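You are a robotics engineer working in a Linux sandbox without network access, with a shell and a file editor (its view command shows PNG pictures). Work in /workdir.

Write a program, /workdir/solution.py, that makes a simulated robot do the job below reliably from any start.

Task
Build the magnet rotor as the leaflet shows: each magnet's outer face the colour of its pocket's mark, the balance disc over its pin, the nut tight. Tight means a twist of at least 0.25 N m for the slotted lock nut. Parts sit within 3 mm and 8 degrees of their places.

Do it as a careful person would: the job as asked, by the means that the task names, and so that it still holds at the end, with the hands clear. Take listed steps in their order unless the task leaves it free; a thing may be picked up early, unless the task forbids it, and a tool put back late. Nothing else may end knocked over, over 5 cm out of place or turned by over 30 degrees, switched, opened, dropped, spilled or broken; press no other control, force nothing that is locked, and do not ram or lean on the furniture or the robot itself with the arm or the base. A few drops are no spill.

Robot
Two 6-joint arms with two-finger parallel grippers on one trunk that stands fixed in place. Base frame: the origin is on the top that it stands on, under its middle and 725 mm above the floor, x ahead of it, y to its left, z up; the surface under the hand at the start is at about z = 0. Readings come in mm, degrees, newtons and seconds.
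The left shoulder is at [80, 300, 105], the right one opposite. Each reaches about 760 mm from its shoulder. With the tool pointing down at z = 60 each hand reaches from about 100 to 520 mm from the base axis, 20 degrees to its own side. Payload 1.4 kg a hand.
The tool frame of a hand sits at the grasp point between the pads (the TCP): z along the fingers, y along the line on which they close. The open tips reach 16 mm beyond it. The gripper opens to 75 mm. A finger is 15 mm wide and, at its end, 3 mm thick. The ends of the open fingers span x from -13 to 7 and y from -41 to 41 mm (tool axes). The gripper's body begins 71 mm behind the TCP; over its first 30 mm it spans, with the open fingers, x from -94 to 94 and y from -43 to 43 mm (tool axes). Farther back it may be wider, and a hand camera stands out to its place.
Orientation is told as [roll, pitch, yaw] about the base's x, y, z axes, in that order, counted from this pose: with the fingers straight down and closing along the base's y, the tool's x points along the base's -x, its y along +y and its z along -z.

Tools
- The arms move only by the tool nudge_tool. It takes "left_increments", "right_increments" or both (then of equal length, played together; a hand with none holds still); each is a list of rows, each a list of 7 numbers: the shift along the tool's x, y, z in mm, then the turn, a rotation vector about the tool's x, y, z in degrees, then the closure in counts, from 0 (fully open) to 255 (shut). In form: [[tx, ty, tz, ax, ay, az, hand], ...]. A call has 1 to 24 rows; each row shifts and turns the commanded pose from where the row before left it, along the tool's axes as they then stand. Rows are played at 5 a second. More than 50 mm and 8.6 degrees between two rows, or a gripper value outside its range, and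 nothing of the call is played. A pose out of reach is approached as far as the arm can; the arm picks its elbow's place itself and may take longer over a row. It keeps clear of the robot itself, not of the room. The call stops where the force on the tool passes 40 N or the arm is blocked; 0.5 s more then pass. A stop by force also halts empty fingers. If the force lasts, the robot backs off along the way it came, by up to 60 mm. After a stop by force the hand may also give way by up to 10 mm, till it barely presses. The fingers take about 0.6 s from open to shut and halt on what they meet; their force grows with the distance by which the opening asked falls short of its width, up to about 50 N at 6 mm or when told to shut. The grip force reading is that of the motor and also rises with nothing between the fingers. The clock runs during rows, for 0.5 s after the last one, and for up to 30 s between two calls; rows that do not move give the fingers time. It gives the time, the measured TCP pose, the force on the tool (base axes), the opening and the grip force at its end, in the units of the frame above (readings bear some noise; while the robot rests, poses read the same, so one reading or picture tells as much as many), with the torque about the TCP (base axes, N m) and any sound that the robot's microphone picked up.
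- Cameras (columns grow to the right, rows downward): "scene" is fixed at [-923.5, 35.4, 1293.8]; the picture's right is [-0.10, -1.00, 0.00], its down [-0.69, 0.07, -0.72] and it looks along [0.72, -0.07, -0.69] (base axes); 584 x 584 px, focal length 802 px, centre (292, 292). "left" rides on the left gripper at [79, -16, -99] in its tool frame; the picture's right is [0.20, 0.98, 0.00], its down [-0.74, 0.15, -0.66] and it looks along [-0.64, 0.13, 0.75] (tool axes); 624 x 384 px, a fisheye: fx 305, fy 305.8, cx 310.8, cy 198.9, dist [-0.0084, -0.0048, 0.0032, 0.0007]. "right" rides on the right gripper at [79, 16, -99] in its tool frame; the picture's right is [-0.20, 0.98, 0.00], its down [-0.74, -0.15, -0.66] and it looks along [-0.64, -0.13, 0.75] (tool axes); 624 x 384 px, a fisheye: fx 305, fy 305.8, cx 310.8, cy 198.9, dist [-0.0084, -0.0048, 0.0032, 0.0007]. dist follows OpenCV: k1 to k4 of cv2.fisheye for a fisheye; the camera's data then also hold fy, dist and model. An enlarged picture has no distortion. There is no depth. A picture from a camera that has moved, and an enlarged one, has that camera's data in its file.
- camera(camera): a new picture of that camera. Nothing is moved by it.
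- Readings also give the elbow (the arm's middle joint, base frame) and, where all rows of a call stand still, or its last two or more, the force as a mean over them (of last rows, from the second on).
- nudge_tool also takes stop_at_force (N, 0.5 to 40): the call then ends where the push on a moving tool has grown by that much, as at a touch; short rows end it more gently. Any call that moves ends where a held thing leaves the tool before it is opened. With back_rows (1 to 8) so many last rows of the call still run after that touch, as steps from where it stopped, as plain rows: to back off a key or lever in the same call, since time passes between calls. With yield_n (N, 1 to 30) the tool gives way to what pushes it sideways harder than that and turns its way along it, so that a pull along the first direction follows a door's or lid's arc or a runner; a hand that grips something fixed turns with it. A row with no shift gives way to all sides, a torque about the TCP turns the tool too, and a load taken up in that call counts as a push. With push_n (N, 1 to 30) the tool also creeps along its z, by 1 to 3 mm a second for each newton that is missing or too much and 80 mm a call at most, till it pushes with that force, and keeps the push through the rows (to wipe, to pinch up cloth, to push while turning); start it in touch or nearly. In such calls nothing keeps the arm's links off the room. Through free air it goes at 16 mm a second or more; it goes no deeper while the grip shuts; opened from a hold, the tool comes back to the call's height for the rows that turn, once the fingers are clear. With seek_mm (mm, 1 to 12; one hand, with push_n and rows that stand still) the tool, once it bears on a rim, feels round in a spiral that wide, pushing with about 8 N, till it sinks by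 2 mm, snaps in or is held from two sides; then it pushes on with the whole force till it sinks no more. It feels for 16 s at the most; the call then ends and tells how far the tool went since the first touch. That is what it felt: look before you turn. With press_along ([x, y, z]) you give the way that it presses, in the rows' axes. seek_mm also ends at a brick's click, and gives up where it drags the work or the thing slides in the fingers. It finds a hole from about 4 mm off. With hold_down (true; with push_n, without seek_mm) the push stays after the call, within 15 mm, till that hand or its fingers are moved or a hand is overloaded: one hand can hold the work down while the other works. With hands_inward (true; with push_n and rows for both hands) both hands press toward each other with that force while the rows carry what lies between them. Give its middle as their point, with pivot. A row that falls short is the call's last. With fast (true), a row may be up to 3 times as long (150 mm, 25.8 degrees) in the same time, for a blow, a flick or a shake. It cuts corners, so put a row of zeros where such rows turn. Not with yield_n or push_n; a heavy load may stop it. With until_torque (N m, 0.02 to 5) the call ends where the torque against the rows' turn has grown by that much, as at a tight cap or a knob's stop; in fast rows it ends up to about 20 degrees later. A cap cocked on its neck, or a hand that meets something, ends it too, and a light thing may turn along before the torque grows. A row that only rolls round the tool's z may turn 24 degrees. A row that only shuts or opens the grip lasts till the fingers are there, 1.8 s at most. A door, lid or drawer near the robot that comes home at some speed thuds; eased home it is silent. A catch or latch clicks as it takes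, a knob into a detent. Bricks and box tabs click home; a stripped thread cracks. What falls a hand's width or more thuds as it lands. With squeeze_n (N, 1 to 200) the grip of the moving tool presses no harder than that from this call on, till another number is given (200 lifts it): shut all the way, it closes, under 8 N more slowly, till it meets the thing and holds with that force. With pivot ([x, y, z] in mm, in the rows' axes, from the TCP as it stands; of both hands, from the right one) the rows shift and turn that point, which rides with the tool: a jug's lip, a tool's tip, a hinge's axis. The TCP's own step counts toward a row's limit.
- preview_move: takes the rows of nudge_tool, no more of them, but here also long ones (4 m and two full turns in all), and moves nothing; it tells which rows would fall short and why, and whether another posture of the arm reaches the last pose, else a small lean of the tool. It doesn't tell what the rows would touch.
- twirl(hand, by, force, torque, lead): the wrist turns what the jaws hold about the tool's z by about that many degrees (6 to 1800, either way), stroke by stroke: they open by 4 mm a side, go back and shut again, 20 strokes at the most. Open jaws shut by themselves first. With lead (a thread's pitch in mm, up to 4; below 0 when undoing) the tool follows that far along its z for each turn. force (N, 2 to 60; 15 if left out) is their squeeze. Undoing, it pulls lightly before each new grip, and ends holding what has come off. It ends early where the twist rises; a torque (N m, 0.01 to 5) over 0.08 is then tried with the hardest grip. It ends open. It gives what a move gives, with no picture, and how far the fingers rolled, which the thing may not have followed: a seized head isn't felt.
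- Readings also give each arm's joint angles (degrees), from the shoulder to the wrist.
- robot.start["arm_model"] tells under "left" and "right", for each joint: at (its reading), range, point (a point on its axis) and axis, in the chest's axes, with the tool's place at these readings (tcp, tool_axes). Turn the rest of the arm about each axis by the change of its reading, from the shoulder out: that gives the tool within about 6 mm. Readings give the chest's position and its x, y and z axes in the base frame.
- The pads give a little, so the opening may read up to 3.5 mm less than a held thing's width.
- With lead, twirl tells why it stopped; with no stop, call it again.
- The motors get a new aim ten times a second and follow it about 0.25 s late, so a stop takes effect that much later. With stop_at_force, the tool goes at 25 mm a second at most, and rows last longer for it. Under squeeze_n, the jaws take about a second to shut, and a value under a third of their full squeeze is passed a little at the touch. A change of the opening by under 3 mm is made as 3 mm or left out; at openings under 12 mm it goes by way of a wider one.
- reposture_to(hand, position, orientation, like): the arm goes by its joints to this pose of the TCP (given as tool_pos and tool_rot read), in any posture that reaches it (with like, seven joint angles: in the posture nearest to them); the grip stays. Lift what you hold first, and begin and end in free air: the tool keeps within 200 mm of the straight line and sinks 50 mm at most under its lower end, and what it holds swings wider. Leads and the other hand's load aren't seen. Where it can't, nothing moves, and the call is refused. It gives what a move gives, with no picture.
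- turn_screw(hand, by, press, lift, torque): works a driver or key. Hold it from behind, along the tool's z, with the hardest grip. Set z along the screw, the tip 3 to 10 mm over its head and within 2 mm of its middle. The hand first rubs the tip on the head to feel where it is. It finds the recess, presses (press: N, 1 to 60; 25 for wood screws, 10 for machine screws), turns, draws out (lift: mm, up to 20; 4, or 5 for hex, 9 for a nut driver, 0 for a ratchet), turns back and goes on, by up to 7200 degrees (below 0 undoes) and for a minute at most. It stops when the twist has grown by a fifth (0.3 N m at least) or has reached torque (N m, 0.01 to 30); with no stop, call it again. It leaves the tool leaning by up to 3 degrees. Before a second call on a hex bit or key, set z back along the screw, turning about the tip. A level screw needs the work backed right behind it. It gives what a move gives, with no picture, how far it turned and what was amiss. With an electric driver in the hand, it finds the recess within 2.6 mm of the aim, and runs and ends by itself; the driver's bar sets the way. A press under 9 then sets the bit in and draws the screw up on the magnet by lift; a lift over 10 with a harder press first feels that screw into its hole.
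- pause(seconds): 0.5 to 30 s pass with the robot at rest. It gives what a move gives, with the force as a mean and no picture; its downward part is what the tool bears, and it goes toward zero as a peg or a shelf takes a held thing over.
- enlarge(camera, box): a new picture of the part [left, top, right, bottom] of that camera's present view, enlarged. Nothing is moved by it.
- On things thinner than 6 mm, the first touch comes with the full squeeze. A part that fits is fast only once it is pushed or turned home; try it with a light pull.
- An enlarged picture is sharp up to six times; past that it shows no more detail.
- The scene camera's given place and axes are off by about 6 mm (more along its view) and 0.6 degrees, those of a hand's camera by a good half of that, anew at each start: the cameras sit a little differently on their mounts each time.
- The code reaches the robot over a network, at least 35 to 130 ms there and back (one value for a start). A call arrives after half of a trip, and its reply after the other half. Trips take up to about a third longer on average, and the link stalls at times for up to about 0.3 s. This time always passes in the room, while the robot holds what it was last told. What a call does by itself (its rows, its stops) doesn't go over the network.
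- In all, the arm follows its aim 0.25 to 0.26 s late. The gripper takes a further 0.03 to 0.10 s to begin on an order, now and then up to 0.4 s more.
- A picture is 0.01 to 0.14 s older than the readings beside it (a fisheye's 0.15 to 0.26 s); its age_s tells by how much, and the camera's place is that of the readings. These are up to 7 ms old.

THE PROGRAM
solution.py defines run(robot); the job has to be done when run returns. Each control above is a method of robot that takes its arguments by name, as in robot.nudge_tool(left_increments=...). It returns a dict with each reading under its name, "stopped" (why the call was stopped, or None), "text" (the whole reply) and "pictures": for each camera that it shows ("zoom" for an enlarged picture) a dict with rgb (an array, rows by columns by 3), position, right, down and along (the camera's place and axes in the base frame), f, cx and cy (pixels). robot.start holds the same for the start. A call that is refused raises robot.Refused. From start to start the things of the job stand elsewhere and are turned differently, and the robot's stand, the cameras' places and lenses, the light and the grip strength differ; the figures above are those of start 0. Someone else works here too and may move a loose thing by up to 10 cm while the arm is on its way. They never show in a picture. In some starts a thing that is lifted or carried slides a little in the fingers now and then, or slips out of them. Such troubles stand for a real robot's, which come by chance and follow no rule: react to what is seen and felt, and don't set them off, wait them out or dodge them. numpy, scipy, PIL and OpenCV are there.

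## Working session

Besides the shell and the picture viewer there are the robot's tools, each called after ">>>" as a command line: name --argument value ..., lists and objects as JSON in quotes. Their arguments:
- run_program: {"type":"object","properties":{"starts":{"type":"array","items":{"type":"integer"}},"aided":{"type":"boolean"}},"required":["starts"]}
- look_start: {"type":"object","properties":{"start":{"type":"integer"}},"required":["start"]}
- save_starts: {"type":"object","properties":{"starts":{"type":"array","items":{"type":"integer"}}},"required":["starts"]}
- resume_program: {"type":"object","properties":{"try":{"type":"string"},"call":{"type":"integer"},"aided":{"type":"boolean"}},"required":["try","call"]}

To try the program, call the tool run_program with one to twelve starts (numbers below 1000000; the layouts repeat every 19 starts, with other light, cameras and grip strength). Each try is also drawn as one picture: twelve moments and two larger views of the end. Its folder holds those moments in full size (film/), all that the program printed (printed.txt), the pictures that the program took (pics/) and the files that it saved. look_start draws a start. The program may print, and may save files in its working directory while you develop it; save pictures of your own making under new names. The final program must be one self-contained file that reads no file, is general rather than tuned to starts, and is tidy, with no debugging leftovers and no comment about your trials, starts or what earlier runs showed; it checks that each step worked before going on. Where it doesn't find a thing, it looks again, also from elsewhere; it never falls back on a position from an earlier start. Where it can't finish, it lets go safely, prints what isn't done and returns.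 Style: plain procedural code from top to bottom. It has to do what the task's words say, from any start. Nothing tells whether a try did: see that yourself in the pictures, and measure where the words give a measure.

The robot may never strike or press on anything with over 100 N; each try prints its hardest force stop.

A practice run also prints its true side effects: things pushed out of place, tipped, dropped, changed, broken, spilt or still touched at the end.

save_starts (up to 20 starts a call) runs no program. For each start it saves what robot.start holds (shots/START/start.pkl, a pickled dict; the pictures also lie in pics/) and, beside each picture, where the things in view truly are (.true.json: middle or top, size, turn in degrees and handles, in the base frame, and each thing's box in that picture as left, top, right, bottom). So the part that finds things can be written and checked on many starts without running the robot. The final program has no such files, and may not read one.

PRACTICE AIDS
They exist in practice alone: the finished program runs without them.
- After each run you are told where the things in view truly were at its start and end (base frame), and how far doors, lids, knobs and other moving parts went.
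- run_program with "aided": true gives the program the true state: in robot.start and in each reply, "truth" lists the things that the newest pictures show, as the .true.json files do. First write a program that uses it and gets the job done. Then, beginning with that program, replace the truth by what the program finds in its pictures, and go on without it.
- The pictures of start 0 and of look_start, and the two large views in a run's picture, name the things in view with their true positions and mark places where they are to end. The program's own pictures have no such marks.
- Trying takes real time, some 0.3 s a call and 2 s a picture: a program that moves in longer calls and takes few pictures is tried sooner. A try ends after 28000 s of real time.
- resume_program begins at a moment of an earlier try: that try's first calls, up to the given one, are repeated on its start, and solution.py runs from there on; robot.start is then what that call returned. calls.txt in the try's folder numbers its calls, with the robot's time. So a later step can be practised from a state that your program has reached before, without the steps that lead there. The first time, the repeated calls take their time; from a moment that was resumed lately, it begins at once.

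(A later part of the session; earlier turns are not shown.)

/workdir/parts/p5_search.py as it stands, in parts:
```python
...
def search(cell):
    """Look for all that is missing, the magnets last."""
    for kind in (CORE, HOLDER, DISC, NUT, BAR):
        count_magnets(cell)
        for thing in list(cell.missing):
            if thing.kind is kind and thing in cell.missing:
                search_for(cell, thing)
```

>>> run_program --starts '[3,5,6,8,13,17]' --aided true

```text
start 3: the program ran to its end; ended at 662 s after 347 calls; force stops 0; side effects: none; picture: runs/041_start3/film.png
truly, at the start (base frame, mm): rotor magnet middle [524.0, 146.0, 27.0], turned -158.0 degrees; rotor magnet middle [548.0, 87.0, 27.0], turned 22.0 degrees; rotor magnet middle [479.0, 129.0, 27.0], turned -158.0 degrees; rotor magnet middle [503.0, 69.0, 27.0], turned -158.0 degrees; rotor magnet middle [174.0, 30.0, 27.0], turned -4.0 degrees; rotor magnet middle [169.0, -34.0, 27.0], turned 176.0 degrees; rotor magnet middle [126.0, 33.0, 27.0], turned 176.0 degrees; rotor magnet middle [122.0, -31.0, 27.0], turned -4.0 degrees; balance disc middle [694.0, -142.0, 9.0], turned 165.0 degrees; slotted lock nut middle [155.0, -166.0, 7.0], turned -18.0 degrees; leaflet middle [436.0, -365.0, 133.0], turned -174.0 degrees; rotor core middle [350.0, -20.0, 84.0], turned 180.0 degrees; magnet holder middle [513.0, 108.0, 10.0], turned -158.0 degrees; magnet holder middle [148.0, -1.0, 10.0], turned 176.0 degrees
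truly, at the end (base frame, mm): rotor magnet middle [524.0, 146.0, 27.0], turned -158.0 degrees; rotor magnet middle [548.0, 87.0, 27.0], turned 22.0 degrees; rotor magnet middle [479.0, 129.0, 27.0], turned -158.0 degrees; rotor magnet middle [503.0, 69.0, 27.0], turned -158.0 degrees; rotor magnet middle [174.0, 30.0, 27.0], turned -4.0 degrees; rotor magnet middle [169.0, -34.0, 27.0], turned 176.0 degrees; rotor magnet middle [126.0, 33.0, 27.0], turned 176.0 degrees; rotor magnet middle [122.0, -31.0, 27.0], turned -4.0 degrees; balance disc middle [350.0, -20.0, 108.0], turned 177.0 degrees; slotted lock nut middle [350.0, -20.0, 124.0], turned 171.0 degrees; leaflet middle [436.0, -365.0, 133.0], turned -174.0 degrees
Setback: the balance disc slipped out of the fingers.
Setback: the nut slid over the thread, as it does when upside down.
The rotor is built.

start 5: the program ran to its end; ended at 583 s after 311 calls; force stops 0; side effects: none; picture: runs/041_start5/film.png
truly, at the start (base frame, mm): rotor magnet middle [203.0, -150.0, 27.0], turned -12.0 degrees; rotor magnet middle [216.0, -87.0, 27.0], turned 168.0 degrees; rotor magnet middle [250.0, -159.0, 27.0], turned -12.0 degrees; rotor magnet middle [263.0, -97.0, 27.0], turned -12.0 degrees; rotor magnet middle [534.0, -299.0, 27.0], turned 115.0 degrees; rotor magnet middle [592.0, -272.0, 27.0], turned -65.0 degrees; rotor magnet middle [554.0, -342.0, 27.0], turned -65.0 degrees; rotor magnet middle [612.0, -315.0, 27.0], turned 115.0 degrees; balance disc middle [148.0, 63.0, 9.0], turned 82.0 degrees; slotted lock nut middle [504.0, -403.0, 7.0], turned 71.0 degrees; leaflet middle [539.0, 49.0, 133.0], turned -44.0 degrees; rotor core middle [403.0, -233.0, 84.0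], turned -45.0 degrees; magnet holder middle [233.0, -123.0, 10.0], turned -12.0 degrees
truly, at the end (base frame, mm): rotor magnet middle [203.0, -150.0, 27.0], turned -12.0 degrees; rotor magnet middle [216.0, -87.0, 27.0], turned 168.0 degrees; rotor magnet middle [250.0, -159.0, 27.0], turned -12.0 degrees; rotor magnet middle [263.0, -97.0, 27.0], turned -12.0 degrees; rotor magnet middle [534.0, -299.0, 27.0], turned 115.0 degrees; rotor magnet middle [592.0, -272.0, 27.0], turned -65.0 degrees; rotor magnet middle [554.0, -342.0, 27.0], turned -65.0 degrees; rotor magnet middle [612.0, -315.0, 27.0], turned 115.0 degrees; balance disc middle [403.0, -234.0, 108.0], turned -47.0 degrees; slotted lock nut middle [403.0, -233.0, 124.0], turned 20.0 degrees; rotor core middle [403.0, -233.0, 84.0], turned -48.0 degrees
Setback: the nut slid over the thread, as it does when upside down.
The rotor is built.

start 6: the program ran to its end; ended at 596 s after 309 calls; force stops 0; side effects: none; picture: runs/041_start6/film.png
truly, at the start (base frame, mm): rotor magnet middle [118.0, -29.0, 27.0], turned -74.0 degrees; rotor magnet middle [180.0, -12.0, 27.0], turned 106.0 degrees; rotor magnet middle [131.0, -75.0, 27.0], turned -74.0 degrees; rotor magnet middle [193.0, -58.0, 27.0], turned -74.0 degrees; rotor magnet middle [392.0, -306.0, 27.0], turned 116.0 degrees; rotor magnet middle [449.0, -277.0, 27.0], turned -64.0 degrees; rotor magnet middle [414.0, -349.0, 27.0], turned -64.0 degrees; rotor magnet middle [471.0, -320.0, 27.0], turned 116.0 degrees; balance disc middle [150.0, 173.0, 9.0], turned 43.0 degrees; slotted lock nut middle [490.0, -414.0, 7.0], turned 98.0 degrees; magnet holder middle [431.0, -313.0, 10.0], turned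 -64.0 degrees; rotor core middle [297.0, -198.0, 84.0], turned -45.0 degrees; leaflet middle [444.0, -16.0, 133.0], turned -36.0 degrees; magnet holder middle [156.0, -43.0, 10.0], turned -74.0 degrees
truly, at the end (base frame, mm): rotor magnet middle [118.0, -29.0, 27.0], turned -74.0 degrees; rotor magnet middle [180.0, -12.0, 27.0], turned 106.0 degrees; rotor magnet middle [131.0, -75.0, 27.0], turned -74.0 degrees; rotor magnet middle [193.0, -58.0, 27.0], turned -74.0 degrees; rotor magnet middle [392.0, -306.0, 27.0], turned 116.0 degrees; rotor magnet middle [449.0, -277.0, 27.0], turned -64.0 degrees; rotor magnet middle [414.0, -349.0, 27.0], turned -64.0 degrees; rotor magnet middle [471.0, -320.0, 27.0], turned 116.0 degrees; balance disc middle [298.0, -197.0, 108.0], turned -48.0 degrees; slotted lock nut middle [297.0, -198.0, 124.0], turned -175.0 degrees; rotor core middle [297.0, -198.0, 84.0], turned -48.0 degrees; magnet holder middle [431.0, -313.0, 10.0], turned -64.0 degrees
Setback: the nut slid over the thread, as it does when upside down.
The rotor is built.

start 8: the program ran to its end; ended at 645 s after 311 calls; force stops 0; side effects: none; picture: runs/041_start8/film.png
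truly, at the start (base frame, mm): rotor magnet middle [211.0, 19.0, 27.0], turned -49.0 degrees; rotor magnet middle [259.0, 60.0, 27.0], turned 131.0 degrees; rotor magnet middle [242.0, -18.0, 27.0], turned -49.0 degrees; rotor magnet middle [290.0, 24.0, 27.0], turned -49.0 degrees; rotor magnet middle [334.0, -329.0, 27.0], turned 125.0 degrees; rotor magnet middle [387.0, -292.0, 27.0], turned -55.0 degrees; rotor magnet middle [362.0, -368.0, 27.0], turned -55.0 degrees; rotor magnet middle [414.0, -332.0, 27.0], turned 125.0 degrees; balance disc middle [185.0, 200.0, 9.0], turned 144.0 degrees; slotted lock nut middle [588.0, -296.0, 7.0], turned -164.0 degrees; magnet holder middle [374.0, -330.0, 10.0], turned -55.0 degrees; rotor core middle [332.0, -163.0, 84.0], turned -45.0 degrees; leaflet middle [531.0, 121.0, 133.0], turned -41.0 degrees; magnet holder middle [250.0, 21.0, 10.0], turned -49.0 degrees
truly, at the end (base frame, mm): rotor magnet middle [211.0, 19.0, 27.0], turned -49.0 degrees; rotor magnet middle [259.0, 60.0, 27.0], turned 131.0 degrees; rotor magnet middle [242.0, -18.0, 27.0], turned -49.0 degrees; rotor magnet middle [290.0, 24.0, 27.0], turned -49.0 degrees; rotor magnet middle [334.0, -329.0, 27.0], turned 125.0 degrees; rotor magnet middle [387.0, -292.0, 27.0], turned -55.0 degrees; rotor magnet middle [362.0, -368.0, 27.0], turned -55.0 degrees; rotor magnet middle [414.0, -332.0, 27.0], turned 125.0 degrees; balance disc middle [333.0, -163.0, 108.0], turned -48.0 degrees; slotted lock nut middle [333.0, -162.0, 124.0], turned 177.0 degrees; magnet holder middle [374.0, -330.0, 10.0], turned -55.0 degrees; rotor core middle [333.0, -162.0, 84.0], turned -48.0 degrees
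Setback: the lock nut is not where it was.
The rotor is built.

start 13: the program ran to its end; ended at 587 s after 296 calls; force stops 0; side effects: none; picture: runs/041_start13/film.png
truly, at the start (base frame, mm): rotor magnet middle [350.0, 373.0, 27.0], turned -103.0 degrees; rotor magnet middle [412.0, 359.0, 27.0], turned 77.0 degrees; rotor magnet middle [339.0, 327.0, 27.0], turned -103.0 degrees; rotor magnet middle [401.0, 312.0, 27.0], turned -103.0 degrees; rotor magnet middle [105.0, 127.0, 27.0], turned 66.0 degrees; rotor magnet middle [164.0, 102.0, 27.0], turned -114.0 degrees; rotor magnet middle [86.0, 83.0, 27.0], turned -114.0 degrees; rotor magnet middle [144.0, 58.0, 27.0], turned 66.0 degrees; balance disc middle [538.0, 450.0, 9.0], turned -35.0 degrees; slotted lock nut middle [379.0, 16.0, 7.0], turned -58.0 degrees; magnet holder middle [376.0, 343.0, 10.0], turned -103.0 degrees; rotor core middle [332.0, 163.0, 84.0], turned -135.0 degrees; oil seal middle [224.0, -371.0, 8.0], turned -21.0 degrees; oil seal middle [280.0, -427.0, 8.0], turned 62.0 degrees; oil seal middle [170.0, -425.0, 8.0], turned 145.0 degrees; rotor bench stock tray middle [198.0, -453.0, 23.0], turned -135.0 degrees
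truly, at the end (base frame, mm): rotor magnet middle [350.0, 373.0, 27.0], turned -103.0 degrees; rotor magnet middle [412.0, 359.0, 27.0], turned 77.0 degrees; rotor magnet middle [339.0, 327.0, 27.0], turned -103.0 degrees; rotor magnet middle [401.0, 312.0, 27.0], turned -103.0 degrees; rotor magnet middle [105.0, 127.0, 27.0], turned 66.0 degrees; rotor magnet middle [164.0, 102.0, 27.0], turned -114.0 degrees; rotor magnet middle [86.0, 83.0, 27.0], turned -114.0 degrees; rotor magnet middle [144.0, 58.0, 27.0], turned 66.0 degrees; balance disc middle [333.0, 163.0, 108.0], turned -139.0 degrees; slotted lock nut middle [332.0, 163.0, 124.0], turned -115.0 degrees; rotor bench stock tray middle [198.0, -453.0, 23.0], turned -135.0 degrees; oil seal middle [170.0, -425.0, 8.0], turned 145.0 degrees; oil seal middle [224.0, -371.0, 8.0], turned -21.0 degrees; oil seal middle [226.0, -480.0, 8.0], turned -132.0 degrees; oil seal middle [280.0, -427.0, 8.0], turned 62.0 degrees; oil seal middle [116.0, -478.0, 8.0], turned -49.0 degrees
Setback: the nut slid over the thread, as it does when upside down.
The rotor is built.

start 17: the program ran to its end; ended at 643 s after 336 calls; force stops 0; side effects: none; picture: runs/041_start17/film.png
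truly, at the start (base frame, mm): rotor magnet middle [472.0, 304.0, 27.0], turned -108.0 degrees; rotor magnet middle [533.0, 284.0, 27.0], turned 72.0 degrees; rotor magnet middle [457.0, 258.0, 27.0], turned -108.0 degrees; rotor magnet middle [518.0, 238.0, 27.0], turned -108.0 degrees; rotor magnet middle [250.0, 42.0, 27.0], turned 36.0 degrees; rotor magnet middle [288.0, -10.0, 27.0], turned -144.0 degrees; rotor magnet middle [212.0, 13.0, 27.0], turned -144.0 degrees; rotor magnet middle [250.0, -38.0, 27.0], turned 36.0 degrees; balance disc middle [578.0, 456.0, 9.0], turned 79.0 degrees; slotted lock nut middle [103.0, -1.0, 7.0], turned -164.0 degrees; rotor core middle [332.0, 163.0, 84.0], turned -135.0 degrees; magnet holder middle [495.0, 271.0, 10.0], turned -108.0 degrees; oil seal middle [224.0, -371.0, 8.0], turned -21.0 degrees; oil seal middle [280.0, -427.0, 8.0], turned 62.0 degrees; oil seal middle [170.0, -425.0, 8.0], turned 145.0 degrees; rotor bench stock tray middle [198.0, -453.0, 23.0], turned -135.0 degrees
truly, at the end (base frame, mm): rotor magnet middle [472.0, 304.0, 27.0], turned -108.0 degrees; rotor magnet middle [533.0, 284.0, 27.0], turned 72.0 degrees; rotor magnet middle [457.0, 258.0, 27.0], turned -108.0 degrees; rotor magnet middle [518.0, 238.0, 27.0], turned -108.0 degrees; rotor magnet middle [250.0, 42.0, 27.0], turned 36.0 degrees; rotor magnet middle [288.0, -10.0, 27.0], turned -144.0 degrees; rotor magnet middle [212.0, 13.0, 27.0], turned -144.0 degrees; rotor magnet middle [250.0, -38.0, 27.0], turned 36.0 degrees; balance disc middle [332.0, 163.0, 108.0], turned -137.0 degrees; slotted lock nut middle [332.0, 163.0, 124.0], turned -130.0 degrees; rotor bench stock tray middle [198.0, -453.0, 23.0], turned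 -135.0 degrees; oil seal middle [170.0, -425.0, 8.0], turned 145.0 degrees; oil seal middle [224.0, -371.0, 8.0], turned -21.0 degrees; oil seal middle [226.0, -480.0, 8.0], turned -132.0 degrees; oil seal middle [280.0, -427.0, 8.0], turned 62.0 degrees; oil seal middle [116.0, -478.0, 8.0], turned -49.0 degrees
Setback: the nut slid over the thread, as it does when upside down.
The rotor is built.
```

```bash
cd /workdir; rm -rf parts_v6; cp -r parts parts_v6; for d in runs/041_start{3,5,8,17}; do echo "== $d"; grep -E "RIM|rake|SETBACK|pick lock|put down|nut down|!!" $d/dev.txt | cut -c1-160 | tail -n +4| head -14; done
```

```text
== runs/041_start3
[98 168] RIM 27 -30
[98 168] pick lock nut left [ 156.  -166.9    0. ] tilt 30.00 lean -30 [[-0.5 -0.2 -0.9]
[117 214] RIM placed [([245.0, -127.0, 19.0], -88.0, 90, [-7.0, 46.0])]
[122 227] RIM found [[   1.     0.    -0. ]
[122 227] rake right [ 248.9 -130.8   19. ] [-32.   -0.4   0. ] 31.00 [-0. -0. -1.] [([245.0, -127.0, 19.0], -88.0, 90, [-7.0, 46.0])]
[129 246] raked [ 216.9 -131.2    0. ] [([222.0, -127.0, 7.0], -126.0, 180, [0.0, 13.0])]
[130 246] RIM topple True
[130 246] pick lock nut right [ 217.2 -130.7    0.3] tilt 15.00 lean 15 [[ 0.2  0.2 -1. ]
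[157 286] nut down [ 0.2  0.7 22.1  0.1 -0.   0.3] [([350.0, -20.0, 128.0], -127.0, 179, [121.0, 135.0])]
[164 299] pick lock nut right [353.1 -29.7 116.9] tilt 45.00 lean 45 [[ 0.7  0.  -0.7]
[183 336] put down [-1.4 -3.1 -2.2 -0.5  1.6 -1. ] [([308.0, -163.0, 20.0], 41.0, 98, [-8.0, 47.0])]
[186 341] rake right [ 308.9 -176.2   19. ] [-22.6  22.6   0. ] 31.00 [ 0.  0. -1.] [([312.0, -156.0, 19.0], 47.0, 90, [-6.0, 44.0])]
[194 363] raked [ 286.2 -153.5    0. ] [([295.0, -140.0, 7.0], 69.0, 0, [0.0, 13.0])]
[195 363] SETBACK the nut slid over the thread, as it does when upside down
== runs/041_start5
[96 171] RIM placed [([446.0, -456.0, 19.0], -88.0, 90, [-5.0, 44.0])]
[102 174] RIM found [[  -1.    -0.     0. ]
[102 174] rake right [ 459.2 -461.4   21.6] [-32.   -0.4   0. ] 31.00 [ 0. -0. -1.] [([446.0, -456.0, 19.0], -88.0, 90, [-5.0, 44.0])]
[110 197] raked [ 427.2 -461.8    0. ] [([424.0, -456.0, 7.0], -21.0, 180, [0.0, 13.0])]
[111 197] RIM topple True
[111 197] pick lock nut right [ 428.3 -460.7    0. ] tilt 15.00 lean 15 [[ 0.2 -0.2 -1. ]
[126 225] nut down [ 0.4 -0.3 19.3  0.2  0.4 -0.2] [([403.0, -234.0, 125.0], 25.0, 179, [118.0, 132.0])]
[132 235] pick lock nut right [ 409.2 -235.7  116.7] tilt 45.00 lean 45 [[ 0.7  0.  -0.7]
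[144 262] put down [-2.2 -3.2 -5.1  0.3  2.3 -0.3] [([300.0, -318.0, 19.0], 63.0, 97, [-6.0, 45.0])]
[147 266] rake right [ 311.3 -322.6   19. ] [-22.6  22.6   0. ] 31.00 [ 0.  0. -1.] [([297.0, -319.0, 19.0], 45.0, 90, [-7.0, 45.0])]
[155 287] raked [ 288.7 -299.9    0. ] [([283.0, -302.0, 7.0], -22.0, 0, [0.0, 13.0])]
[156 287] SETBACK the nut slid over the thread, as it does when upside down
[157 290] pick lock nut right [ 286.1 -304.2    1.2] tilt 15.00 lean 15 [[ 0.1 -0.2 -1. ]
[179 320] nut down [ 0.3  0.1 24.  -0.2 -0.2 29.9] [([403.0, -233.0, 130.0], 53.0, 0, [123.0, 136.0])]
== runs/041_start8
[103 200] RIM placed [([522.0, -257.0, 19.0], 152.0, 90, [0.0, 38.0])]
[106 203] RIM found [[   0.5    0.9   -0. ]
[106 203] rake right [ 530.9 -267.2   14.3] [-16.6 -27.4   0. ] 29.50 [ 0.1  0.  -1. ] [([522.0, -257.0, 19.0], 152.0, 90, [0.0, 38.0])]
[115 227] raked [ 514.4 -294.5    0. ] [([513.0, -277.0, 7.0], 159.0, 180, [0.0, 13.0])]
[116 227] RIM topple True
[116 227] pick lock nut right [ 509.6 -292.7    0. ] tilt 10.00 lean 10 [[ 0.2  0.  -1. ]
[133 256] nut down [-0.1  0.7 18.6  0.   0.2  0.1] [([332.0, -162.0, 125.0], -157.0, 180, [118.0, 131.0])]
[140 270] pick lock nut right [ 332.3 -170.7  117.2] tilt 45.00 lean 45 [[ 0.7  0.  -0.7]
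[155 303] put down [-1.4  2.  -4.7  0.7  2.2  0.2] [([235.0, -271.0, 19.0], 18.0, 97, [-6.0, 45.0])]
[158 308] rake right [ 230.1 -267.5   19. ] [ -0. -32.   0.] 31.00 [ 0.  0. -1.] [([236.0, -271.0, 19.0], 1.0, 90, [-6.0, 44.0])]
[165 327] raked [ 230.1 -299.5    0. ] [([223.0, -285.0, 19.0], -33.0, 90, [-2.0, 40.0])]
[167 327] SETBACK the lock nut is not where it was
[175 343] rake right [ 222.2 -288.9   22.5] [-18.2 -26.3   0. ] 31.00 [-0. -0. -1.] [([223.0, -285.0, 19.0], -33.0, 90, [-2.0, 40.0])]
[183 369] raked [ 204.  -315.2    0. ] [([210.0, -304.0, 7.0], -116.0, 0, [0.0, 13.0])]
== runs/041_start17
[124 217] RIM placed [([175.0, -88.0, 19.0], -56.0, 90, [-6.0, 44.0])]
[128 221] RIM found [[  0.8   0.6  -0. ]
[128 221] rake left [177.3 -89.3  19.1] [-26.7 -17.7   0. ] 31.00 [ 0.  0. -1.] [([175.0, -88.0, 19.0], -56.0, 90, [-6.0, 44.0])]
[136 247] raked [ 150.6 -107.     0. ] [([157.0, -100.0, 7.0], -33.0, 180, [0.0, 13.0])]
[137 247] RIM topple True
[137 247] pick lock nut left [ 153.8 -105.7    5.2] tilt 15.00 lean 15 [[-0.1 -0.2 -1. ]
[159 282] nut down [-0.6 -1.  19.3 -0.2  0.1 -0.1] [([332.0, 163.0, 126.0], 11.0, 177, [119.0, 134.0])]
[166 297] pick lock nut left [336.7 156.9 116.7] tilt 45.00 lean 45 [[-0.  -0.7 -0.7]
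[182 332] put down [-1.1  1.5 -5.6  1.8  0.7 -0.1] [([223.0, 261.0, 20.0], 131.0, 99, [-8.0, 47.0])]
[185 336] rake left [218.8 249.2  19. ] [22.6 22.6  0. ] 31.00 [ 0. -0. -1.] [([223.0, 262.0, 19.0], 137.0, 90, [-8.0, 46.0])]
[194 360] raked [241.5 271.8   0. ] [([238.0, 279.0, 7.0], 174.0, 0, [0.0, 13.0])]
[195 360] SETBACK the nut slid over the thread, as it does when upside down
[196 363] pick lock nut left [243.1 275.6   0.2] tilt 15.00 lean 15 [[-0.1 -0.2 -1. ]
[215 391] nut down [-0.7 -0.1 23.9  0.2 -0.1 30.2] [([332.0, 163.0, 130.0], -112.0, 0, [123.0, 136.0])]
```

```bash
cd /workdir && python - <<'E'
import re,glob,numpy as np
free=[];fin=[]
for f in sorted(glob.glob('runs/03[3-9]_*/dev.txt')+glob.glob('runs/041_*/dev.txt')):
    s=[]
    for l in open(f):
        m=re.search(r'swept ([-\d.]+) ([-\d.]+) \[([^\]]*)\]',l)
        if m: s.append((float(m[1]),float(m[2]),float(m[3].split()[2])/10))
    if not s: continue
    free+=[x[2] for x in s[:5]]
    firm=[x for x in s if x[2]-x[1]>.35]
    fin.append((max(x[2] for x in s),f[5:17],firm))
print(np.percentile(free,[0,5,50,95,100]))
for x in sorted(fin)[:6]+sorted(fin)[-3:]: print(x)
print(np.percentile([x[0] for x in fin],[0,5,50,95,100]))
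E
```

```text
[0.   0.04 0.09 0.14 0.17]
(0.47000000000000003, '037_start214', [(53.5, -0.12, 0.47000000000000003), (25.35, -0.02, 0.45999999999999996)])
(0.49000000000000005, '034_start141', [(74.81, 0.02, 0.42000000000000004), (22.34, -0.04, 0.49000000000000005)])
(0.5, '038_start164', [(143.26, -0.01, 0.41), (25.95, 0.02, 0.5)])
(0.52, '033_start129', [(122.75, -0.03, 0.43), (21.76, 0.03, 0.52)])
(0.55, '033_start123', [(131.99, 0.02, 0.55), (23.72, 0.03, 0.52)])
(0.5599999999999999, '033_start119', [(53.7, -0.01, 0.44000000000000006), (25.05, -0.04, 0.5599999999999999)])
(0.8300000000000001, '039_start5/d', [(79.6, 0.08, 0.8300000000000001), (24.08, 0.07, 0.64)])
(0.8400000000000001, '039_start1/d', [(73.67, 0.02, 0.62), (20.53, 0.09, 0.8400000000000001)])
(0.85, '039_start4/d', [(24.94, 0.04, 0.6900000000000001), (24.8, 0.09, 0.85)])
[0.47  0.517 0.705 0.83  0.85 ]
```

```bash
cd /workdir && cat parts/p4*.py
```

```text
# ---------------------------------------------------------------- seeing

def view_of(picture, pose, bodies=(), warmth=0.0):
    """A picture as brightness, redness, blueness and greenness, with its camera and what is in the way."""
    rgb = np.float32(picture["rgb"] * np.exp([-warmth / 2, 0, warmth / 2]))
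    red, green, blue = np.moveaxis(cv2.GaussianBlur(rgb, (0, 0), 1.0), -1, 0)
    features = np.dstack([red + green + blue + 30, 4 * (red - green), 4 * (blue - red), 4 * (2 * green - red - blue)])
    return Record(rgb=rgb, features=features, pose=pose, bodies=list(bodies),
                  f=np.array([picture["f"], picture.get("fy", picture["f"])]),
                  centre=np.array([picture["cx"], picture["cy"]]) - 0.5, dist=picture.get("dist"))


def pixels(lens, local):
    """Where points in the camera's axes lie in its picture."""
    if lens.dist is None:
        return lens.centre + lens.f * local[..., :2] / np.maximum(local[..., 2:], 1)
    off_axis = norm(local[..., :2], axis=-1, keepdims=True) + 1e-9
    angle = np.arctan2(off_axis, local[..., 2:])
    return lens.centre + lens.f * local[..., :2] / off_axis * angle * np.polyval([*lens.dist[::-1], 1], angle**2)


def project(view, points):
    return pixels(view, (points - view.pose[:3, 3]) @ view.pose[:3, :3])


def inside(view, uv):
    return ((uv > 3) & (uv < np.array(view.features.shape[1::-1]) - 4)).all(-1)


def sample(image, uv):
    grid = np.float32(uv).reshape(-1, uv.shape[-2], 2)
    values = cv2.remap(image, grid[..., 0], grid[..., 1], cv2.INTER_LINEAR, borderMode=cv2.BORDER_REPLICATE)
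    return values.reshape(uv.shape[:-1] + image.shape[2:])


def scale_at(view, point):
    """Pixels to a millimetre."""
    return view.f[0] / max((point - view.pose[:3, 3]) @ view.pose[:3, 2], 30)


def hand_view(arm, picture):
    T = tool(arm)
    bodies = [carry(T, body) for body in finger_bodies(arm.width)]
    if arm.load is not None:
        bodies.append(carry(T @ arm.hold, arm.load.kind.hull))
    return view_of(picture, T @ arm.mount, bodies, arm.warmth)


def close_up(cell, arm, points, margin=0.0):
    """An enlarged picture of these points and what lies round them; None if they are out of sight."""
    points = np.vstack([points + margin * step for step in ring(1, 0, 8)])
    uv = pixels(arm.lens, carry(inv(tool(arm) @ arm.mount), points))
    if inside(arm.lens, uv).mean() < 0.3:
        return None
    size = np.array(arm.lens.features.shape[1::-1])
    low, high = (uv.min(0) - 4).clip(0, size - 24), (uv.max(0) + 4).clip(24, size)
    reply = cell.robot.enlarge(camera=arm.name, box=[int(value) for value in (*low, *high)])
    return hand_view(arm, reply["pictures"]["zoom"])


def behind(view, bodies):
    """The same view with these bodies in the way."""
    return Record(**{**vars(view), "bodies": list(bodies)})


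def core_bodies(cell):
    bodies = [drum(55.5, -62, -1, 16), drum(11, 0, SHAFT_TOP, 8)]
    return [carry(cell.core.pose, body) for body in bodies] if cell.core in cell.things else []


def screens(cell, thing):
    """The bodies that may hide a thing; a holder's top is taken a little low, for what lies on it."""
    if thing.kind is CORE:
        return [carry(rider.pose, rider.kind.hull) for rider in riders(cell, thing)]
    others = [other for other in all_of(cell, BAR) + all_of(cell, HOLDER) if thing not in (other, other.holder)]
    return core_bodies(cell) + [carry(raised(other.pose, -2 * (other.kind is HOLDER)), other.kind.hull) for other in others]


def visible_edges(view, model, T):
    eye = view.pose[:3, 3]
    edges = unhidden(placed(model(carry(inv(T), eye)), T), eye, view.bodies, 0.8)
    sight = eye - edges[:, :3]
    facing = (sight * edges[:, 9:12]).sum(1) > 0.2 * norm(sight, axis=1)
    return placed(edges[facing & inside(view, project(view, edges[:, :3]))], inv(T))


def edge_normals(view, edges):
    """Each edge's place in the picture, and the way across it to its inner side."""
    uv = project(view, edges[:, :3])
    along, inward = (project(view, edges[:, :3] + 0.1 * edges[:, k:k + 3]) - uv for k in (3, 6))
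    across = along[:, ::-1] * [-1, 1] / (norm(along, axis=1, keepdims=True) + 1e-9)
    return uv, across * np.sign((inward * across).sum(1, keepdims=True))


def contrast(change, colours, brightness):
    return np.where(colours.any(-1), (change * colours).sum(-1), norm(change, axis=-1)) / (4 * brightness)


def best_match(view, model, poses, shifts, spacing):
    """Of all these poses, each moved by each shift, the one whose edges show the most contrast."""
    reach = max(1.0, 0.6 * spacing * scale_at(view, poses[0][:3, 3]))
    features = cv2.GaussianBlur(view.features, (0, 0), 0.6 * reach)
    best, most = poses[0], -np.inf
    for T in poses:
        edges = placed(visible_edges(view, model, T), T)
        edges = edges[::1 + len(edges) // 120]
        if len(edges) < 15:
            continue
        across = reach * edge_normals(view, edges)[1]
        uv = project(view, edges[:, :3] + shifts[:, None])
        inner, outer = sample(features, uv + across), sample(features, uv - across)
        steps = contrast(inner - outer, edges[:, 12:], (inner + outer)[..., 0] / 2)
        score = (steps.clip(-0.1, 0.1) * inside(view, uv)).mean(1)
        if score.max() > most:
            best, most = shifted(T, shifts[score.argmax()]), score.max()
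    return best


def grid(spacing, *spans):
    axes = [spacing * np.arange(-int(span / spacing), int(span / spacing) + 1) for span in spans]
    return np.stack(np.meshgrid(*axes, indexing="ij"), -1).reshape(-1, len(spans))


def find_edges(view, edges, reach):
    """For each edge the nearest strong step within so many pixels: its place, normal and whether there is one."""
    uv, across = edge_normals(view, edges)
    reach = max(3, int(reach))
    offsets = np.arange(-reach - 1, reach + 2)
    profile = sample(view.features, uv[:, None] + across[:, None] * offsets[:, None])
    steps = contrast(profile[:, 2:] - profile[:, :-2], edges[:, None, 12:], profile[..., 0].mean(1, keepdims=True))
    rows = np.arange(len(edges))
    peak = (np.minimum(steps, 0.064 + 0.2 * steps) * (1 - 0.5 * (offsets[1:-1] / reach)**2)).argmax(1)
    for _ in range(2):
        peak = peak.clip(1, 2 * reach - 1)
        peak += np.argmax([steps[rows, peak + k] for k in (-1, 0, 1)], axis=0) - 1
    found = (peak > 0) & (peak < 2 * reach)
    peak = peak.clip(1, 2 * reach - 1)
    before, top, after = (steps[rows, peak + k] for k in (-1, 0, 1))
    offset = peak - reach + np.clip(0.5 * (before - after) / np.minimum(before - 2 * top + after, -1e-9), -1, 1)
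    return uv + across * offset[:, None], across, found & (top > 0.02)


def fit_edges(view, model, guess, spread, reaches=(3, 2, 1.2, 0.8), start=None):
    """The pose that lays a model on the picture's edges, and the share of its edges that are borne out.

    The spread tells how far each of the six parts of a step may well lead from the guess.
    """
    T = guess if start is None else start
    scale, prior = scale_at(view, guess[:3, 3]), np.array(spread, float)**-2
    nudges = [step_pose(0.01 * unit) for unit in np.eye(6)]
    for reach in reaches:
        edges = visible_edges(view, model, T)
        if len(edges) < 20:
            return guess, 0.0
        seen, across, found = find_edges(view, placed(edges, T), reach * scale)

        def misses(pose):
            return ((seen - project(view, carry(pose, edges[:, :3]))) * across).sum(1) / scale

        for width in (0.5 * reach, 0.5 * reach, 0.3 * reach, 0.3 * reach):
            miss = misses(T)
            slope = np.column_stack([(miss - misses(T @ nudge)) / 0.01 for nudge in nudges])
            weighted = slope.T * found / (1 + (miss / width)**2)**2 / (2 * width)**2
            T = T @ step_pose(np.linalg.solve(weighted @ slope + np.diag(prior),
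                                              weighted @ miss - prior * step_between(guess, T)))
    return T, np.mean(found & (abs(misses(T)) < max(0.5, 1 / scale)))


def colours_at(view, points):
    """1 where the picture is red, -1 where it is blue, else 0."""
    values = sample(view.features, project(view, points))
    red, blue = (values[..., channel] / (4 * values[..., 0]) for channel in (1, 2))
    return 1.0 * ((red > 0.09) & (red > -0.7 * blue)) - 1.0 * (blue > 0.09)


def painted(view, T, lowest=1.0):
    """How well a magnet at T bears out the colours: 1 fully, -1 if they are swapped; None if it is hidden."""
    spots = [line((2 * x, -9, 45), (2 * x, 9, 45), UP, UP, ANY) for x in (-1, 1)]
    for x, y in itertools.product((-1, 1), repeat=2):
        spots.append(line((2 * x, 13 * y, lowest), (2 * x, 13 * y, 44.5), UP, (0, y, 0), ANY, 6))
        spots.append(line((4 * x, 6 * y, lowest), (4 * x, 6 * y, 44.5), UP, (x, 0, 0), ANY, 4))
    spots = visible_edges(view, lambda eye: np.vstack(spots), T)
    if len(spots) < 6:
        return None
    return np.mean(colours_at(view, carry(T, spots[:, :3])) * np.sign(spots[:, 0]))


def strange_colours(cell, view, points):
    """The picture's colours at these points, and where they tell whether an unknown magnet is there.

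    They don't where a point is hidden, or in line with a known magnet, a mark, the trunk, the leaflet or the wall.
    """
    eye, uv = view.pose[:3, 3], project(view, points)
    coloured = [drum(45, 0, 900, 8)] + [carry(thing.pose, thing.kind.hull) for thing in all_of(cell, BAR) + cell.scenery]
    coloured += [carry(cell.core.pose @ flat((0, 0, 0), 45 * index), box((6, 16, 17), 0, (52.5, 0, -17))) for index in range(8)]
    coloured += [carry(cell.core.pose @ pocket(index, -2), box((8, 26, 2))) for index in cell.filled]
    telling = inside(view, uv) & in_sight(points, eye, view.bodies + screens(cell, new_thing(BAR)), 1)
    return colours_at(view, points), telling & in_sight(eye + 4 * (points - eye), eye, coloured, 3)


def fit_colours(cell, space, clues):
    """The magnet that best explains the colours that a block of points shows from several sides.

    It is found by trial and error from many starts. Returns its pose, and for each side
    the area that bears it out and the area that speaks against it.
    """
    points, normals = magnet_skin()
    corner, spacing, shape = space[0, 0, 0], norm(space[1, 0, 0] - space[0, 0, 0]), np.array(space.shape[:3])
    inner = np.pad(np.ones(shape - 2, bool), 1)
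    clues = [(eye, colours * inner, telling | ~inner) for eye, colours, telling in clues]

    def areas(poses):
        R, middles = poses[:, :3, :3], poses[:, :3, 3]
        places = (points @ R.transpose(0, 2, 1) + middles[:, None] - corner) / spacing
        places = np.ravel_multi_index(np.moveaxis(places.round().astype(int), -1, 0), shape, mode="clip")
        sides = []
        for eye, colours, telling in clues:
            sight = np.einsum("nij,ni->nj", R, eye - middles) / norm(eye - middles, axis=1, keepdims=True)
            shown, colour = (sight @ normals.T).clip(0) * telling.take(places), colours.take(places)
            sides.append([(shown * (colour * points[:, 0] > 0)).sum(1), (shown * (colour == 0)).sum(1)])
        return np.array(sides).T

    votes = sum(telling * np.where(colours, 1, -1) for _, colours, telling in clues)
    poses = frame(cell.chance.choice(space[votes >= min(2, votes.max())], 1500), Rotation.random(1500, cell.chance).as_matrix())
    for count, scatter in zip(np.geomspace(800, 12, 16), np.geomspace(1, 0.06, 16)):
        steps = cell.chance.normal(0, scatter, (len(poses), 10, 6)) * np.repeat([4, 14], 3) * (np.arange(10) > 0)[:, None]
        trials = poses.repeat(10, 0) @ step_pose(steps.reshape(-1, 6))
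        scores = (areas(trials).sum(2) @ [1, -0.6]).reshape(-1, 10)
        kept = np.argsort(-scores.max(1))[:int(count)]
        poses = trials[10 * kept + scores[kept].argmax(1)]
    return poses[0] @ frame(-BAR.middle), *areas(poses[:1])[0]


def pin_detail(view, T):
    """How much fine detail shows where a pin on T's x axis would stand out from the plain top; None if hidden."""
    points = np.vstack([ring(radius, z, 8) for radius in (1.2, 2.5) for z in np.arange(1, PIN_TOP + 1, 1.5)])
    points, eye = points + [PIN_RADIUS, 0, 0], carry(inv(T), view.pose[:3, 3])
    backdrop = points + (points - eye) * points[:, 2:] / (eye[2] - points[:, 2:])
    uv = project(view, carry(T, points))
    clear = (norm(backdrop, axis=1) < 36) & in_sight(backdrop, eye, [drum(13.5, 0, SHAFT_TOP + 1, 12)], 0)
    clear &= inside(view, uv) & in_sight(carry(T, points), view.pose[:3, 3], view.bodies, 2)
    if clear.sum() < 20:
        return None
    fine, coarse = (cv2.GaussianBlur(np.log(view.features[..., 0]), (0, 0), blur * scale_at(view, T[:3, 3]))
                    for blur in (0.2, 1.2))
    return sample(abs(fine - coarse), uv[clear]).mean()


def hole_turn(view, T):
    """By how much the small hole of a disc at T lies turned from its x axis; None if it doesn't show.

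    Unlike a reflection, the hole is a dark spot with a sharp rim in even surroundings.
    """
    angles = np.arange(0, 360, 0.5)
    spots = np.vstack([ring(radius, PLATE_TOP, 12) for radius in (2, 4, 6)]) + [PIN_RADIUS, 0, 0]
    points = carry(T, spots @ turn(2, -angles))
    uv = project(view, points)
    bodies = view.bodies + [carry(T, drum(21, PLATE_TOP, HUB_TOP))]
    seen = inside(view, uv) & in_sight(points, view.pose[:3, 3], bodies, 0.3)
    within, round_it, beyond = np.hsplit(np.log(sample(view.features, uv)[..., 0]), 3)
    steps = round_it - within - abs(beyond - round_it)
    score = np.percentile(steps * seen[:, :12] * seen[:, 12:24], 30, axis=1).clip(0)
    near = abs(wrap(angles - angles[score.argmax()])) < 8
    say('hole', score.max(), score[~near].max(), angles[score.argmax()])
    if score.max() < 0.07 + 3 * score[~near].max():
        return None
    weights = (score - score.max() / 2).clip(0) * near
    return heading(weights @ ring(1, 0, len(angles)))


# ---------------------------------------------------------------- measuring

def calibrate_camera(cell, arm):
    """Find where the camera truly sits from the outline of the open fingers, and its cast from their grey."""
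    T = tool(arm)
    edges = finger_edges(arm.width)
    view = close_up(cell, arm, carry(T, edges[:, :3]), 8)
    view.bodies = []
    shifts = grid(1.0, 10, 10, 7) * [1, 1, 2] @ view.pose[:3, :3].T
    guess = best_match(view, lambda eye: edges, [T], shifts, 1.5)
    seen, quality = fit_edges(view, lambda eye: edges, guess, (9, 9, 9, 0.01, 0.01, 0.01), (2, 1.2, 0.8))
    if quality > 0.7:
        arm.mount = inv(seen) @ T @ arm.mount
        spots = [(x, side * arm.width / 2, z) for x in (-4, 0, 4) for z in (-4, 0, 4, 8) for side in (-1, 1)]
        red, _, blue = sample(view.rgb, project(view, carry(seen, spots))).mean(0)
        arm.warmth += np.log(red / blue)
    return quality > 0.7


def levelled(T, height):
    return flat([*T[:2, 3], height], heading(T[:3, 0]))


def calibrate_arms(cell):
    """Fit the joints' errors to all that has been seen: things stand level, and the core stays put."""
    side, q, seen, level, tilt_error, core = (np.array([getattr(sighting, name) for sighting in cell.sightings])
                                              for name in ("side", "q", "seen", "level", "tilt_error", "core"))
    error = 0.3 + norm(seen[:, :3, 3], axis=1) / 250

    def placings(errors):
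        poses = [true_pose(arm, q, own) for arm, own in zip(cell.arms, errors.reshape(2, 9))]
        return np.where(side[:, None, None], poses[1], poses[0]) @ seen

    def misses(errors):
        T = placings(errors)
        parts = [errors / np.tile([2.0] * 6 + [0.7] * 3, 2), (T[:, 2, 3] - level) / error,
                 np.degrees(T[:, 0, 2]) / tilt_error, np.degrees(T[:, 1, 2]) / tilt_error]
        if core.any():
            middle = np.average(T[core], axis=0, weights=error[core]**-2)
            parts += [((T[core, :2, 3] - middle[:2, 3]) / error[core, None]).ravel(),
                      np.degrees(T[core, :3, 0] @ middle[:3, 1]) / 0.5]
        return np.concatenate(parts)

    errors = least_squares(misses, np.concatenate([arm.errors for arm in cell.arms]), loss="soft_l1", f_scale=2).x
    cell.arms[0].errors, cell.arms[1].errors = errors.reshape(2, 9)
    for sighting, T in zip(cell.sightings, placings(errors)):
        if sighting.thing.sighting is sighting:
            sighting.thing.pose = levelled(T, sighting.level)
    for thing in cell.things:
        if thing.holder is not None:
            thing.pose = thing.holder.pose @ thing.slot


def new_thing(kind, pose=None, holder=None):
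    """A thing that rides on a holder or on the core has its slot there; a handled one may lie anyhow."""
    return Record(kind=kind, pose=pose, holder=holder, slot=None, handled=kind is BAR, sighting=None, view=None,
                  hole_shows=False)


def squared_up(kind, T):
    """A pose with the axis that is nearly upright, if there is one, made quite so."""
    axis = T[:3, abs(T[2, :3]).argmax()]
    tilt = np.cross(axis * np.sign(axis[2]), UP)
    R = Rotation.from_rotvec(tilt * (norm(tilt) < 0.12)).as_matrix()
    return frame(carry(T, kind.middle), R @ T[:3, :3]) @ frame(-kind.middle)


def note(cell, arm, thing, T):
    """Take in that a thing's view shows it at T. Returns that pose by the improved calibration.

    For planning, a loose thing is lifted out of whatever it seems to have sunk into.
    """
    if thing.handled:
        T = squared_up(thing.kind, T)
        thing.pose = raised(T, np.clip(-gaps(carry(T, thing.kind.hull), obstacles(cell, arm, thing)).min(), 0, 4))
        return T
    kind, seen = thing.kind, inv(tool(arm)) @ T
    thing.sighting = Record(thing=thing, side=cell.arms.index(arm), q=joints(arm, arm.reading), seen=seen,
                            level=kind.level, tilt_error=kind.tilt_error, core=kind is CORE)
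    cell.sightings.append(thing.sighting)
    calibrate_arms(cell)
    change = tool(arm) @ seen @ inv(T)
    thing.view.pose, thing.view.bodies = change @ thing.view.pose, [carry(change, body) for body in thing.view.bodies]
    return change @ T


def all_of(cell, kind):
    return [thing for thing in cell.things if thing.kind is kind]


def riders(cell, holder):
    return [thing for thing in cell.things if thing.holder is holder]


def model_of(cell, thing):
    if thing.kind is not HOLDER:
        return thing.kind.edges
    return lambda eye: holder_edges(eye, [magnet.slot[:3, 3] for magnet in riders(cell, thing)])


def locate(view, thing, model, guesses, span):
    """Fit a thing within a span of one of these poses. Returns its pose and the quality of the fit.

    An arm that is not yet calibrated misjudges the distance, so nearer and farther are tried as well.
    """
    spacing, tilt = max(2.0, span / 12), 8 if thing.handled else 4
    shifts = np.pad(grid(spacing, span, span), ((0, 0), (0, 1)))
    spread = (3, 3, 3, 6, 6, 6) if thing.kind is BAR else (20, 20, 15, tilt, tilt, 10 if thing.kind.period else 0.01)
    ray, fits = guesses[0][:3, 3] - view.pose[:3, 3], []
    for farther in (0,) if thing.handled else (0, -0.04, 0.04, -0.08, 0.08, -0.12, 0.12):
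        guess = best_match(view, model, [shifted(T, farther * ray) for T in guesses], shifts, spacing)
        fits.append(fit_edges(view, model, guess, spread, (2 * spacing, 3, 2, 1.2, 0.8)))
        if not 0.2 < fits[-1][1] < 0.8:
            break
    return max(fits, key=lambda fit: fit[1])


def measure(cell, arm, thing, span=14.0):
    """The pose of a thing as seen from where the arm is; None if it isn't there."""
    kind = thing.kind
    points = carry(thing.pose, kind.hull)
    if arm.load is not None:
        points = np.vstack([points, carry(tool(arm) @ arm.hold, arm.load.kind.hull)])
    view = close_up(cell, arm, points, span)
    if view is None:
        return None
    if arm.load is not None:
        measure_load(cell, arm, view)
    thing.view = behind(view, view.bodies + screens(cell, thing))
    guesses = [spun(thing.pose, kind.middle, yaw) for yaw in ((-6, -3, 0, 3, 6) if kind.period else [0])]
    T, quality = locate(thing.view, thing, model_of(cell, thing), guesses, span)
    coloured = kind is not BAR or (painted(thing.view, T) or 0) > 0.6
    return note(cell, arm, thing, T) if quality > 0.55 and coloured else None


def measure_on_shaft(cell, thing, core):
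    """Find the disc or the nut on the shaft in the core's latest view. Tells whether it is there."""
    view, model = cell.core.view, thing.kind.edges
    view = behind(view, view.bodies[:4] + core_bodies(cell))
    yaw = heading((inv(core) @ thing.pose)[:3, 0])
    heights = np.arange(0 if thing.kind is DISC else HUB_TOP, 42, 1.0)
    guess = best_match(view, model, [core @ flat((0, 0, 0), yaw)], np.outer(heights, core[:3, 2]), 1.5)
    T, quality = fit_edges(view, model, guess, (0.7, 0.7, 4, 2, 2, 0.01))
    slot = inv(core) @ T
    say('on shaft', thing.kind.name, quality, step_between(np.eye(4), slot), _true(thing.kind.name))
    if quality < 0.5 or norm(slot[:2, 3]) > 3:
        return False
    angle = hole_turn(view, T) if thing.kind is DISC else None
    thing.holder, thing.slot = cell.core, flat(slot[2, 3] * UP, yaw + (angle or 0))
    thing.hole_shows = angle is not None
    thing.pose = cell.core.pose @ thing.slot
    return True


def viewpoints(cell, arm, thing, nearest=115):
    """Joint readings for a clear look at a thing, each from another side than those before, and not too slantwise."""
    middle, q, sights = carry(thing.pose, thing.kind.middle), np.zeros((0, 6)), np.zeros((0, 3))
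    turns = np.array([leaning(yaw, lean) @ turn(2, roll)
                      for yaw in range(0, 360, 20) for lean in range(0, 49, 12) for roll in range(0, 360, 90)])
    for distance in nearest + np.array([0, 55, 125, 205]):
        poses = frame(middle, turns) @ frame((0, 0, -distance))
        more, eyes = joints_for(arm, poses), (poses @ arm.mount)[:, :3, 3]
        easy = (comfort(cell, arm, poses, OPEN) > 15) & (abs(more[:, 4]) < 40) & (abs(more[:, 5]) < 100)
        easy &= clearance(cell, arm, more + arm.errors[:6], OPEN) > 25
        easy &= in_sight(eyes, middle + 20 * UP, core_bodies(cell), 0) | (apart(middle, cell.core.pose) < 65)
        q, sights = np.vstack([q, more[easy]]), np.vstack([sights, eyes[easy] - middle])
        if len(q) > 11:
            break
    sights /= norm(sights, axis=1, keepdims=True)
    chosen = [norm(q[:, 4:] * [3, 1], axis=1).argmin()] if len(q) else []
    while 0 < len(chosen) < min(6, len(q)):
        chosen.append((norm(sights[:, None] - sights[chosen], axis=2).min(1) * (sights[:, 2] - 0.3)).argmax())
    return list(q[chosen])


def fit_slid_load(view, model, T):
    """Fit a load that may have slid along the x and z of the tool at T, or have turned about its y.

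    Returns the tool pose at which it would sit as it was gripped, and the quality.
    The greater the turn, the more edges must bear it out.
    """
    pad, shifts, fits = frame((0, 0, 10)), (grid(1.0, 10, 0, 13) + [0, 0, 6]) @ T[:3, :3].T, []
    pitches = np.arange(-60, 61, 6)
    for guess in T @ pad @ frame(R=turn(1, pitches)) @ inv(pad):
        start = best_match(view, model, [guess], shifts, 1.5)
        fits.append(fit_edges(view, model, guess, (3, 0.4, 10, 1.2, 3, 0.6), start=start))
    margins = [(2 * quality - 1) * len(visible_edges(view, model, pose)) for pose, quality in fits]
    return fits[np.argmax(margins - abs(pitches))]


def measure_load(cell, arm, view):
    """Refresh how the load sits in the fingers, whose soft pads let it tilt a little, and whether it shows there."""
    T, hold = tool(arm), arm.gripped

    def model(eye):
        return placed(arm.load.kind.edges(carry(inv(hold), eye)), hold)

    bare = behind(view, view.bodies[:4] + core_bodies(cell))
    seen, quality = fit_edges(bare, model, T, (0.7, 0.4, 0.5, 1.2, 0.8, 0.6))
    step = step_between(T, seen)
    if 0 < quality < 0.72 or norm(step[:3]) > 1.5 or abs(step[4]) > 1.5:
        slid, better = fit_slid_load(bare, model, T)
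        say('slid?', quality, step, better, step_between(T, slid))
        if better > max(0.6, quality + 0.1 * (quality < 0.72)):
            seen, quality = slid, better
            arm.gripped = inv(T) @ seen @ hold
    if quality > 0.55:
        arm.hold, arm.load_seen = inv(T) @ seen @ hold, True
        view.bodies[4] = carry(T @ arm.hold, arm.load.kind.hull)
    elif 0 < quality < 0.4:
        arm.load_seen = False
```

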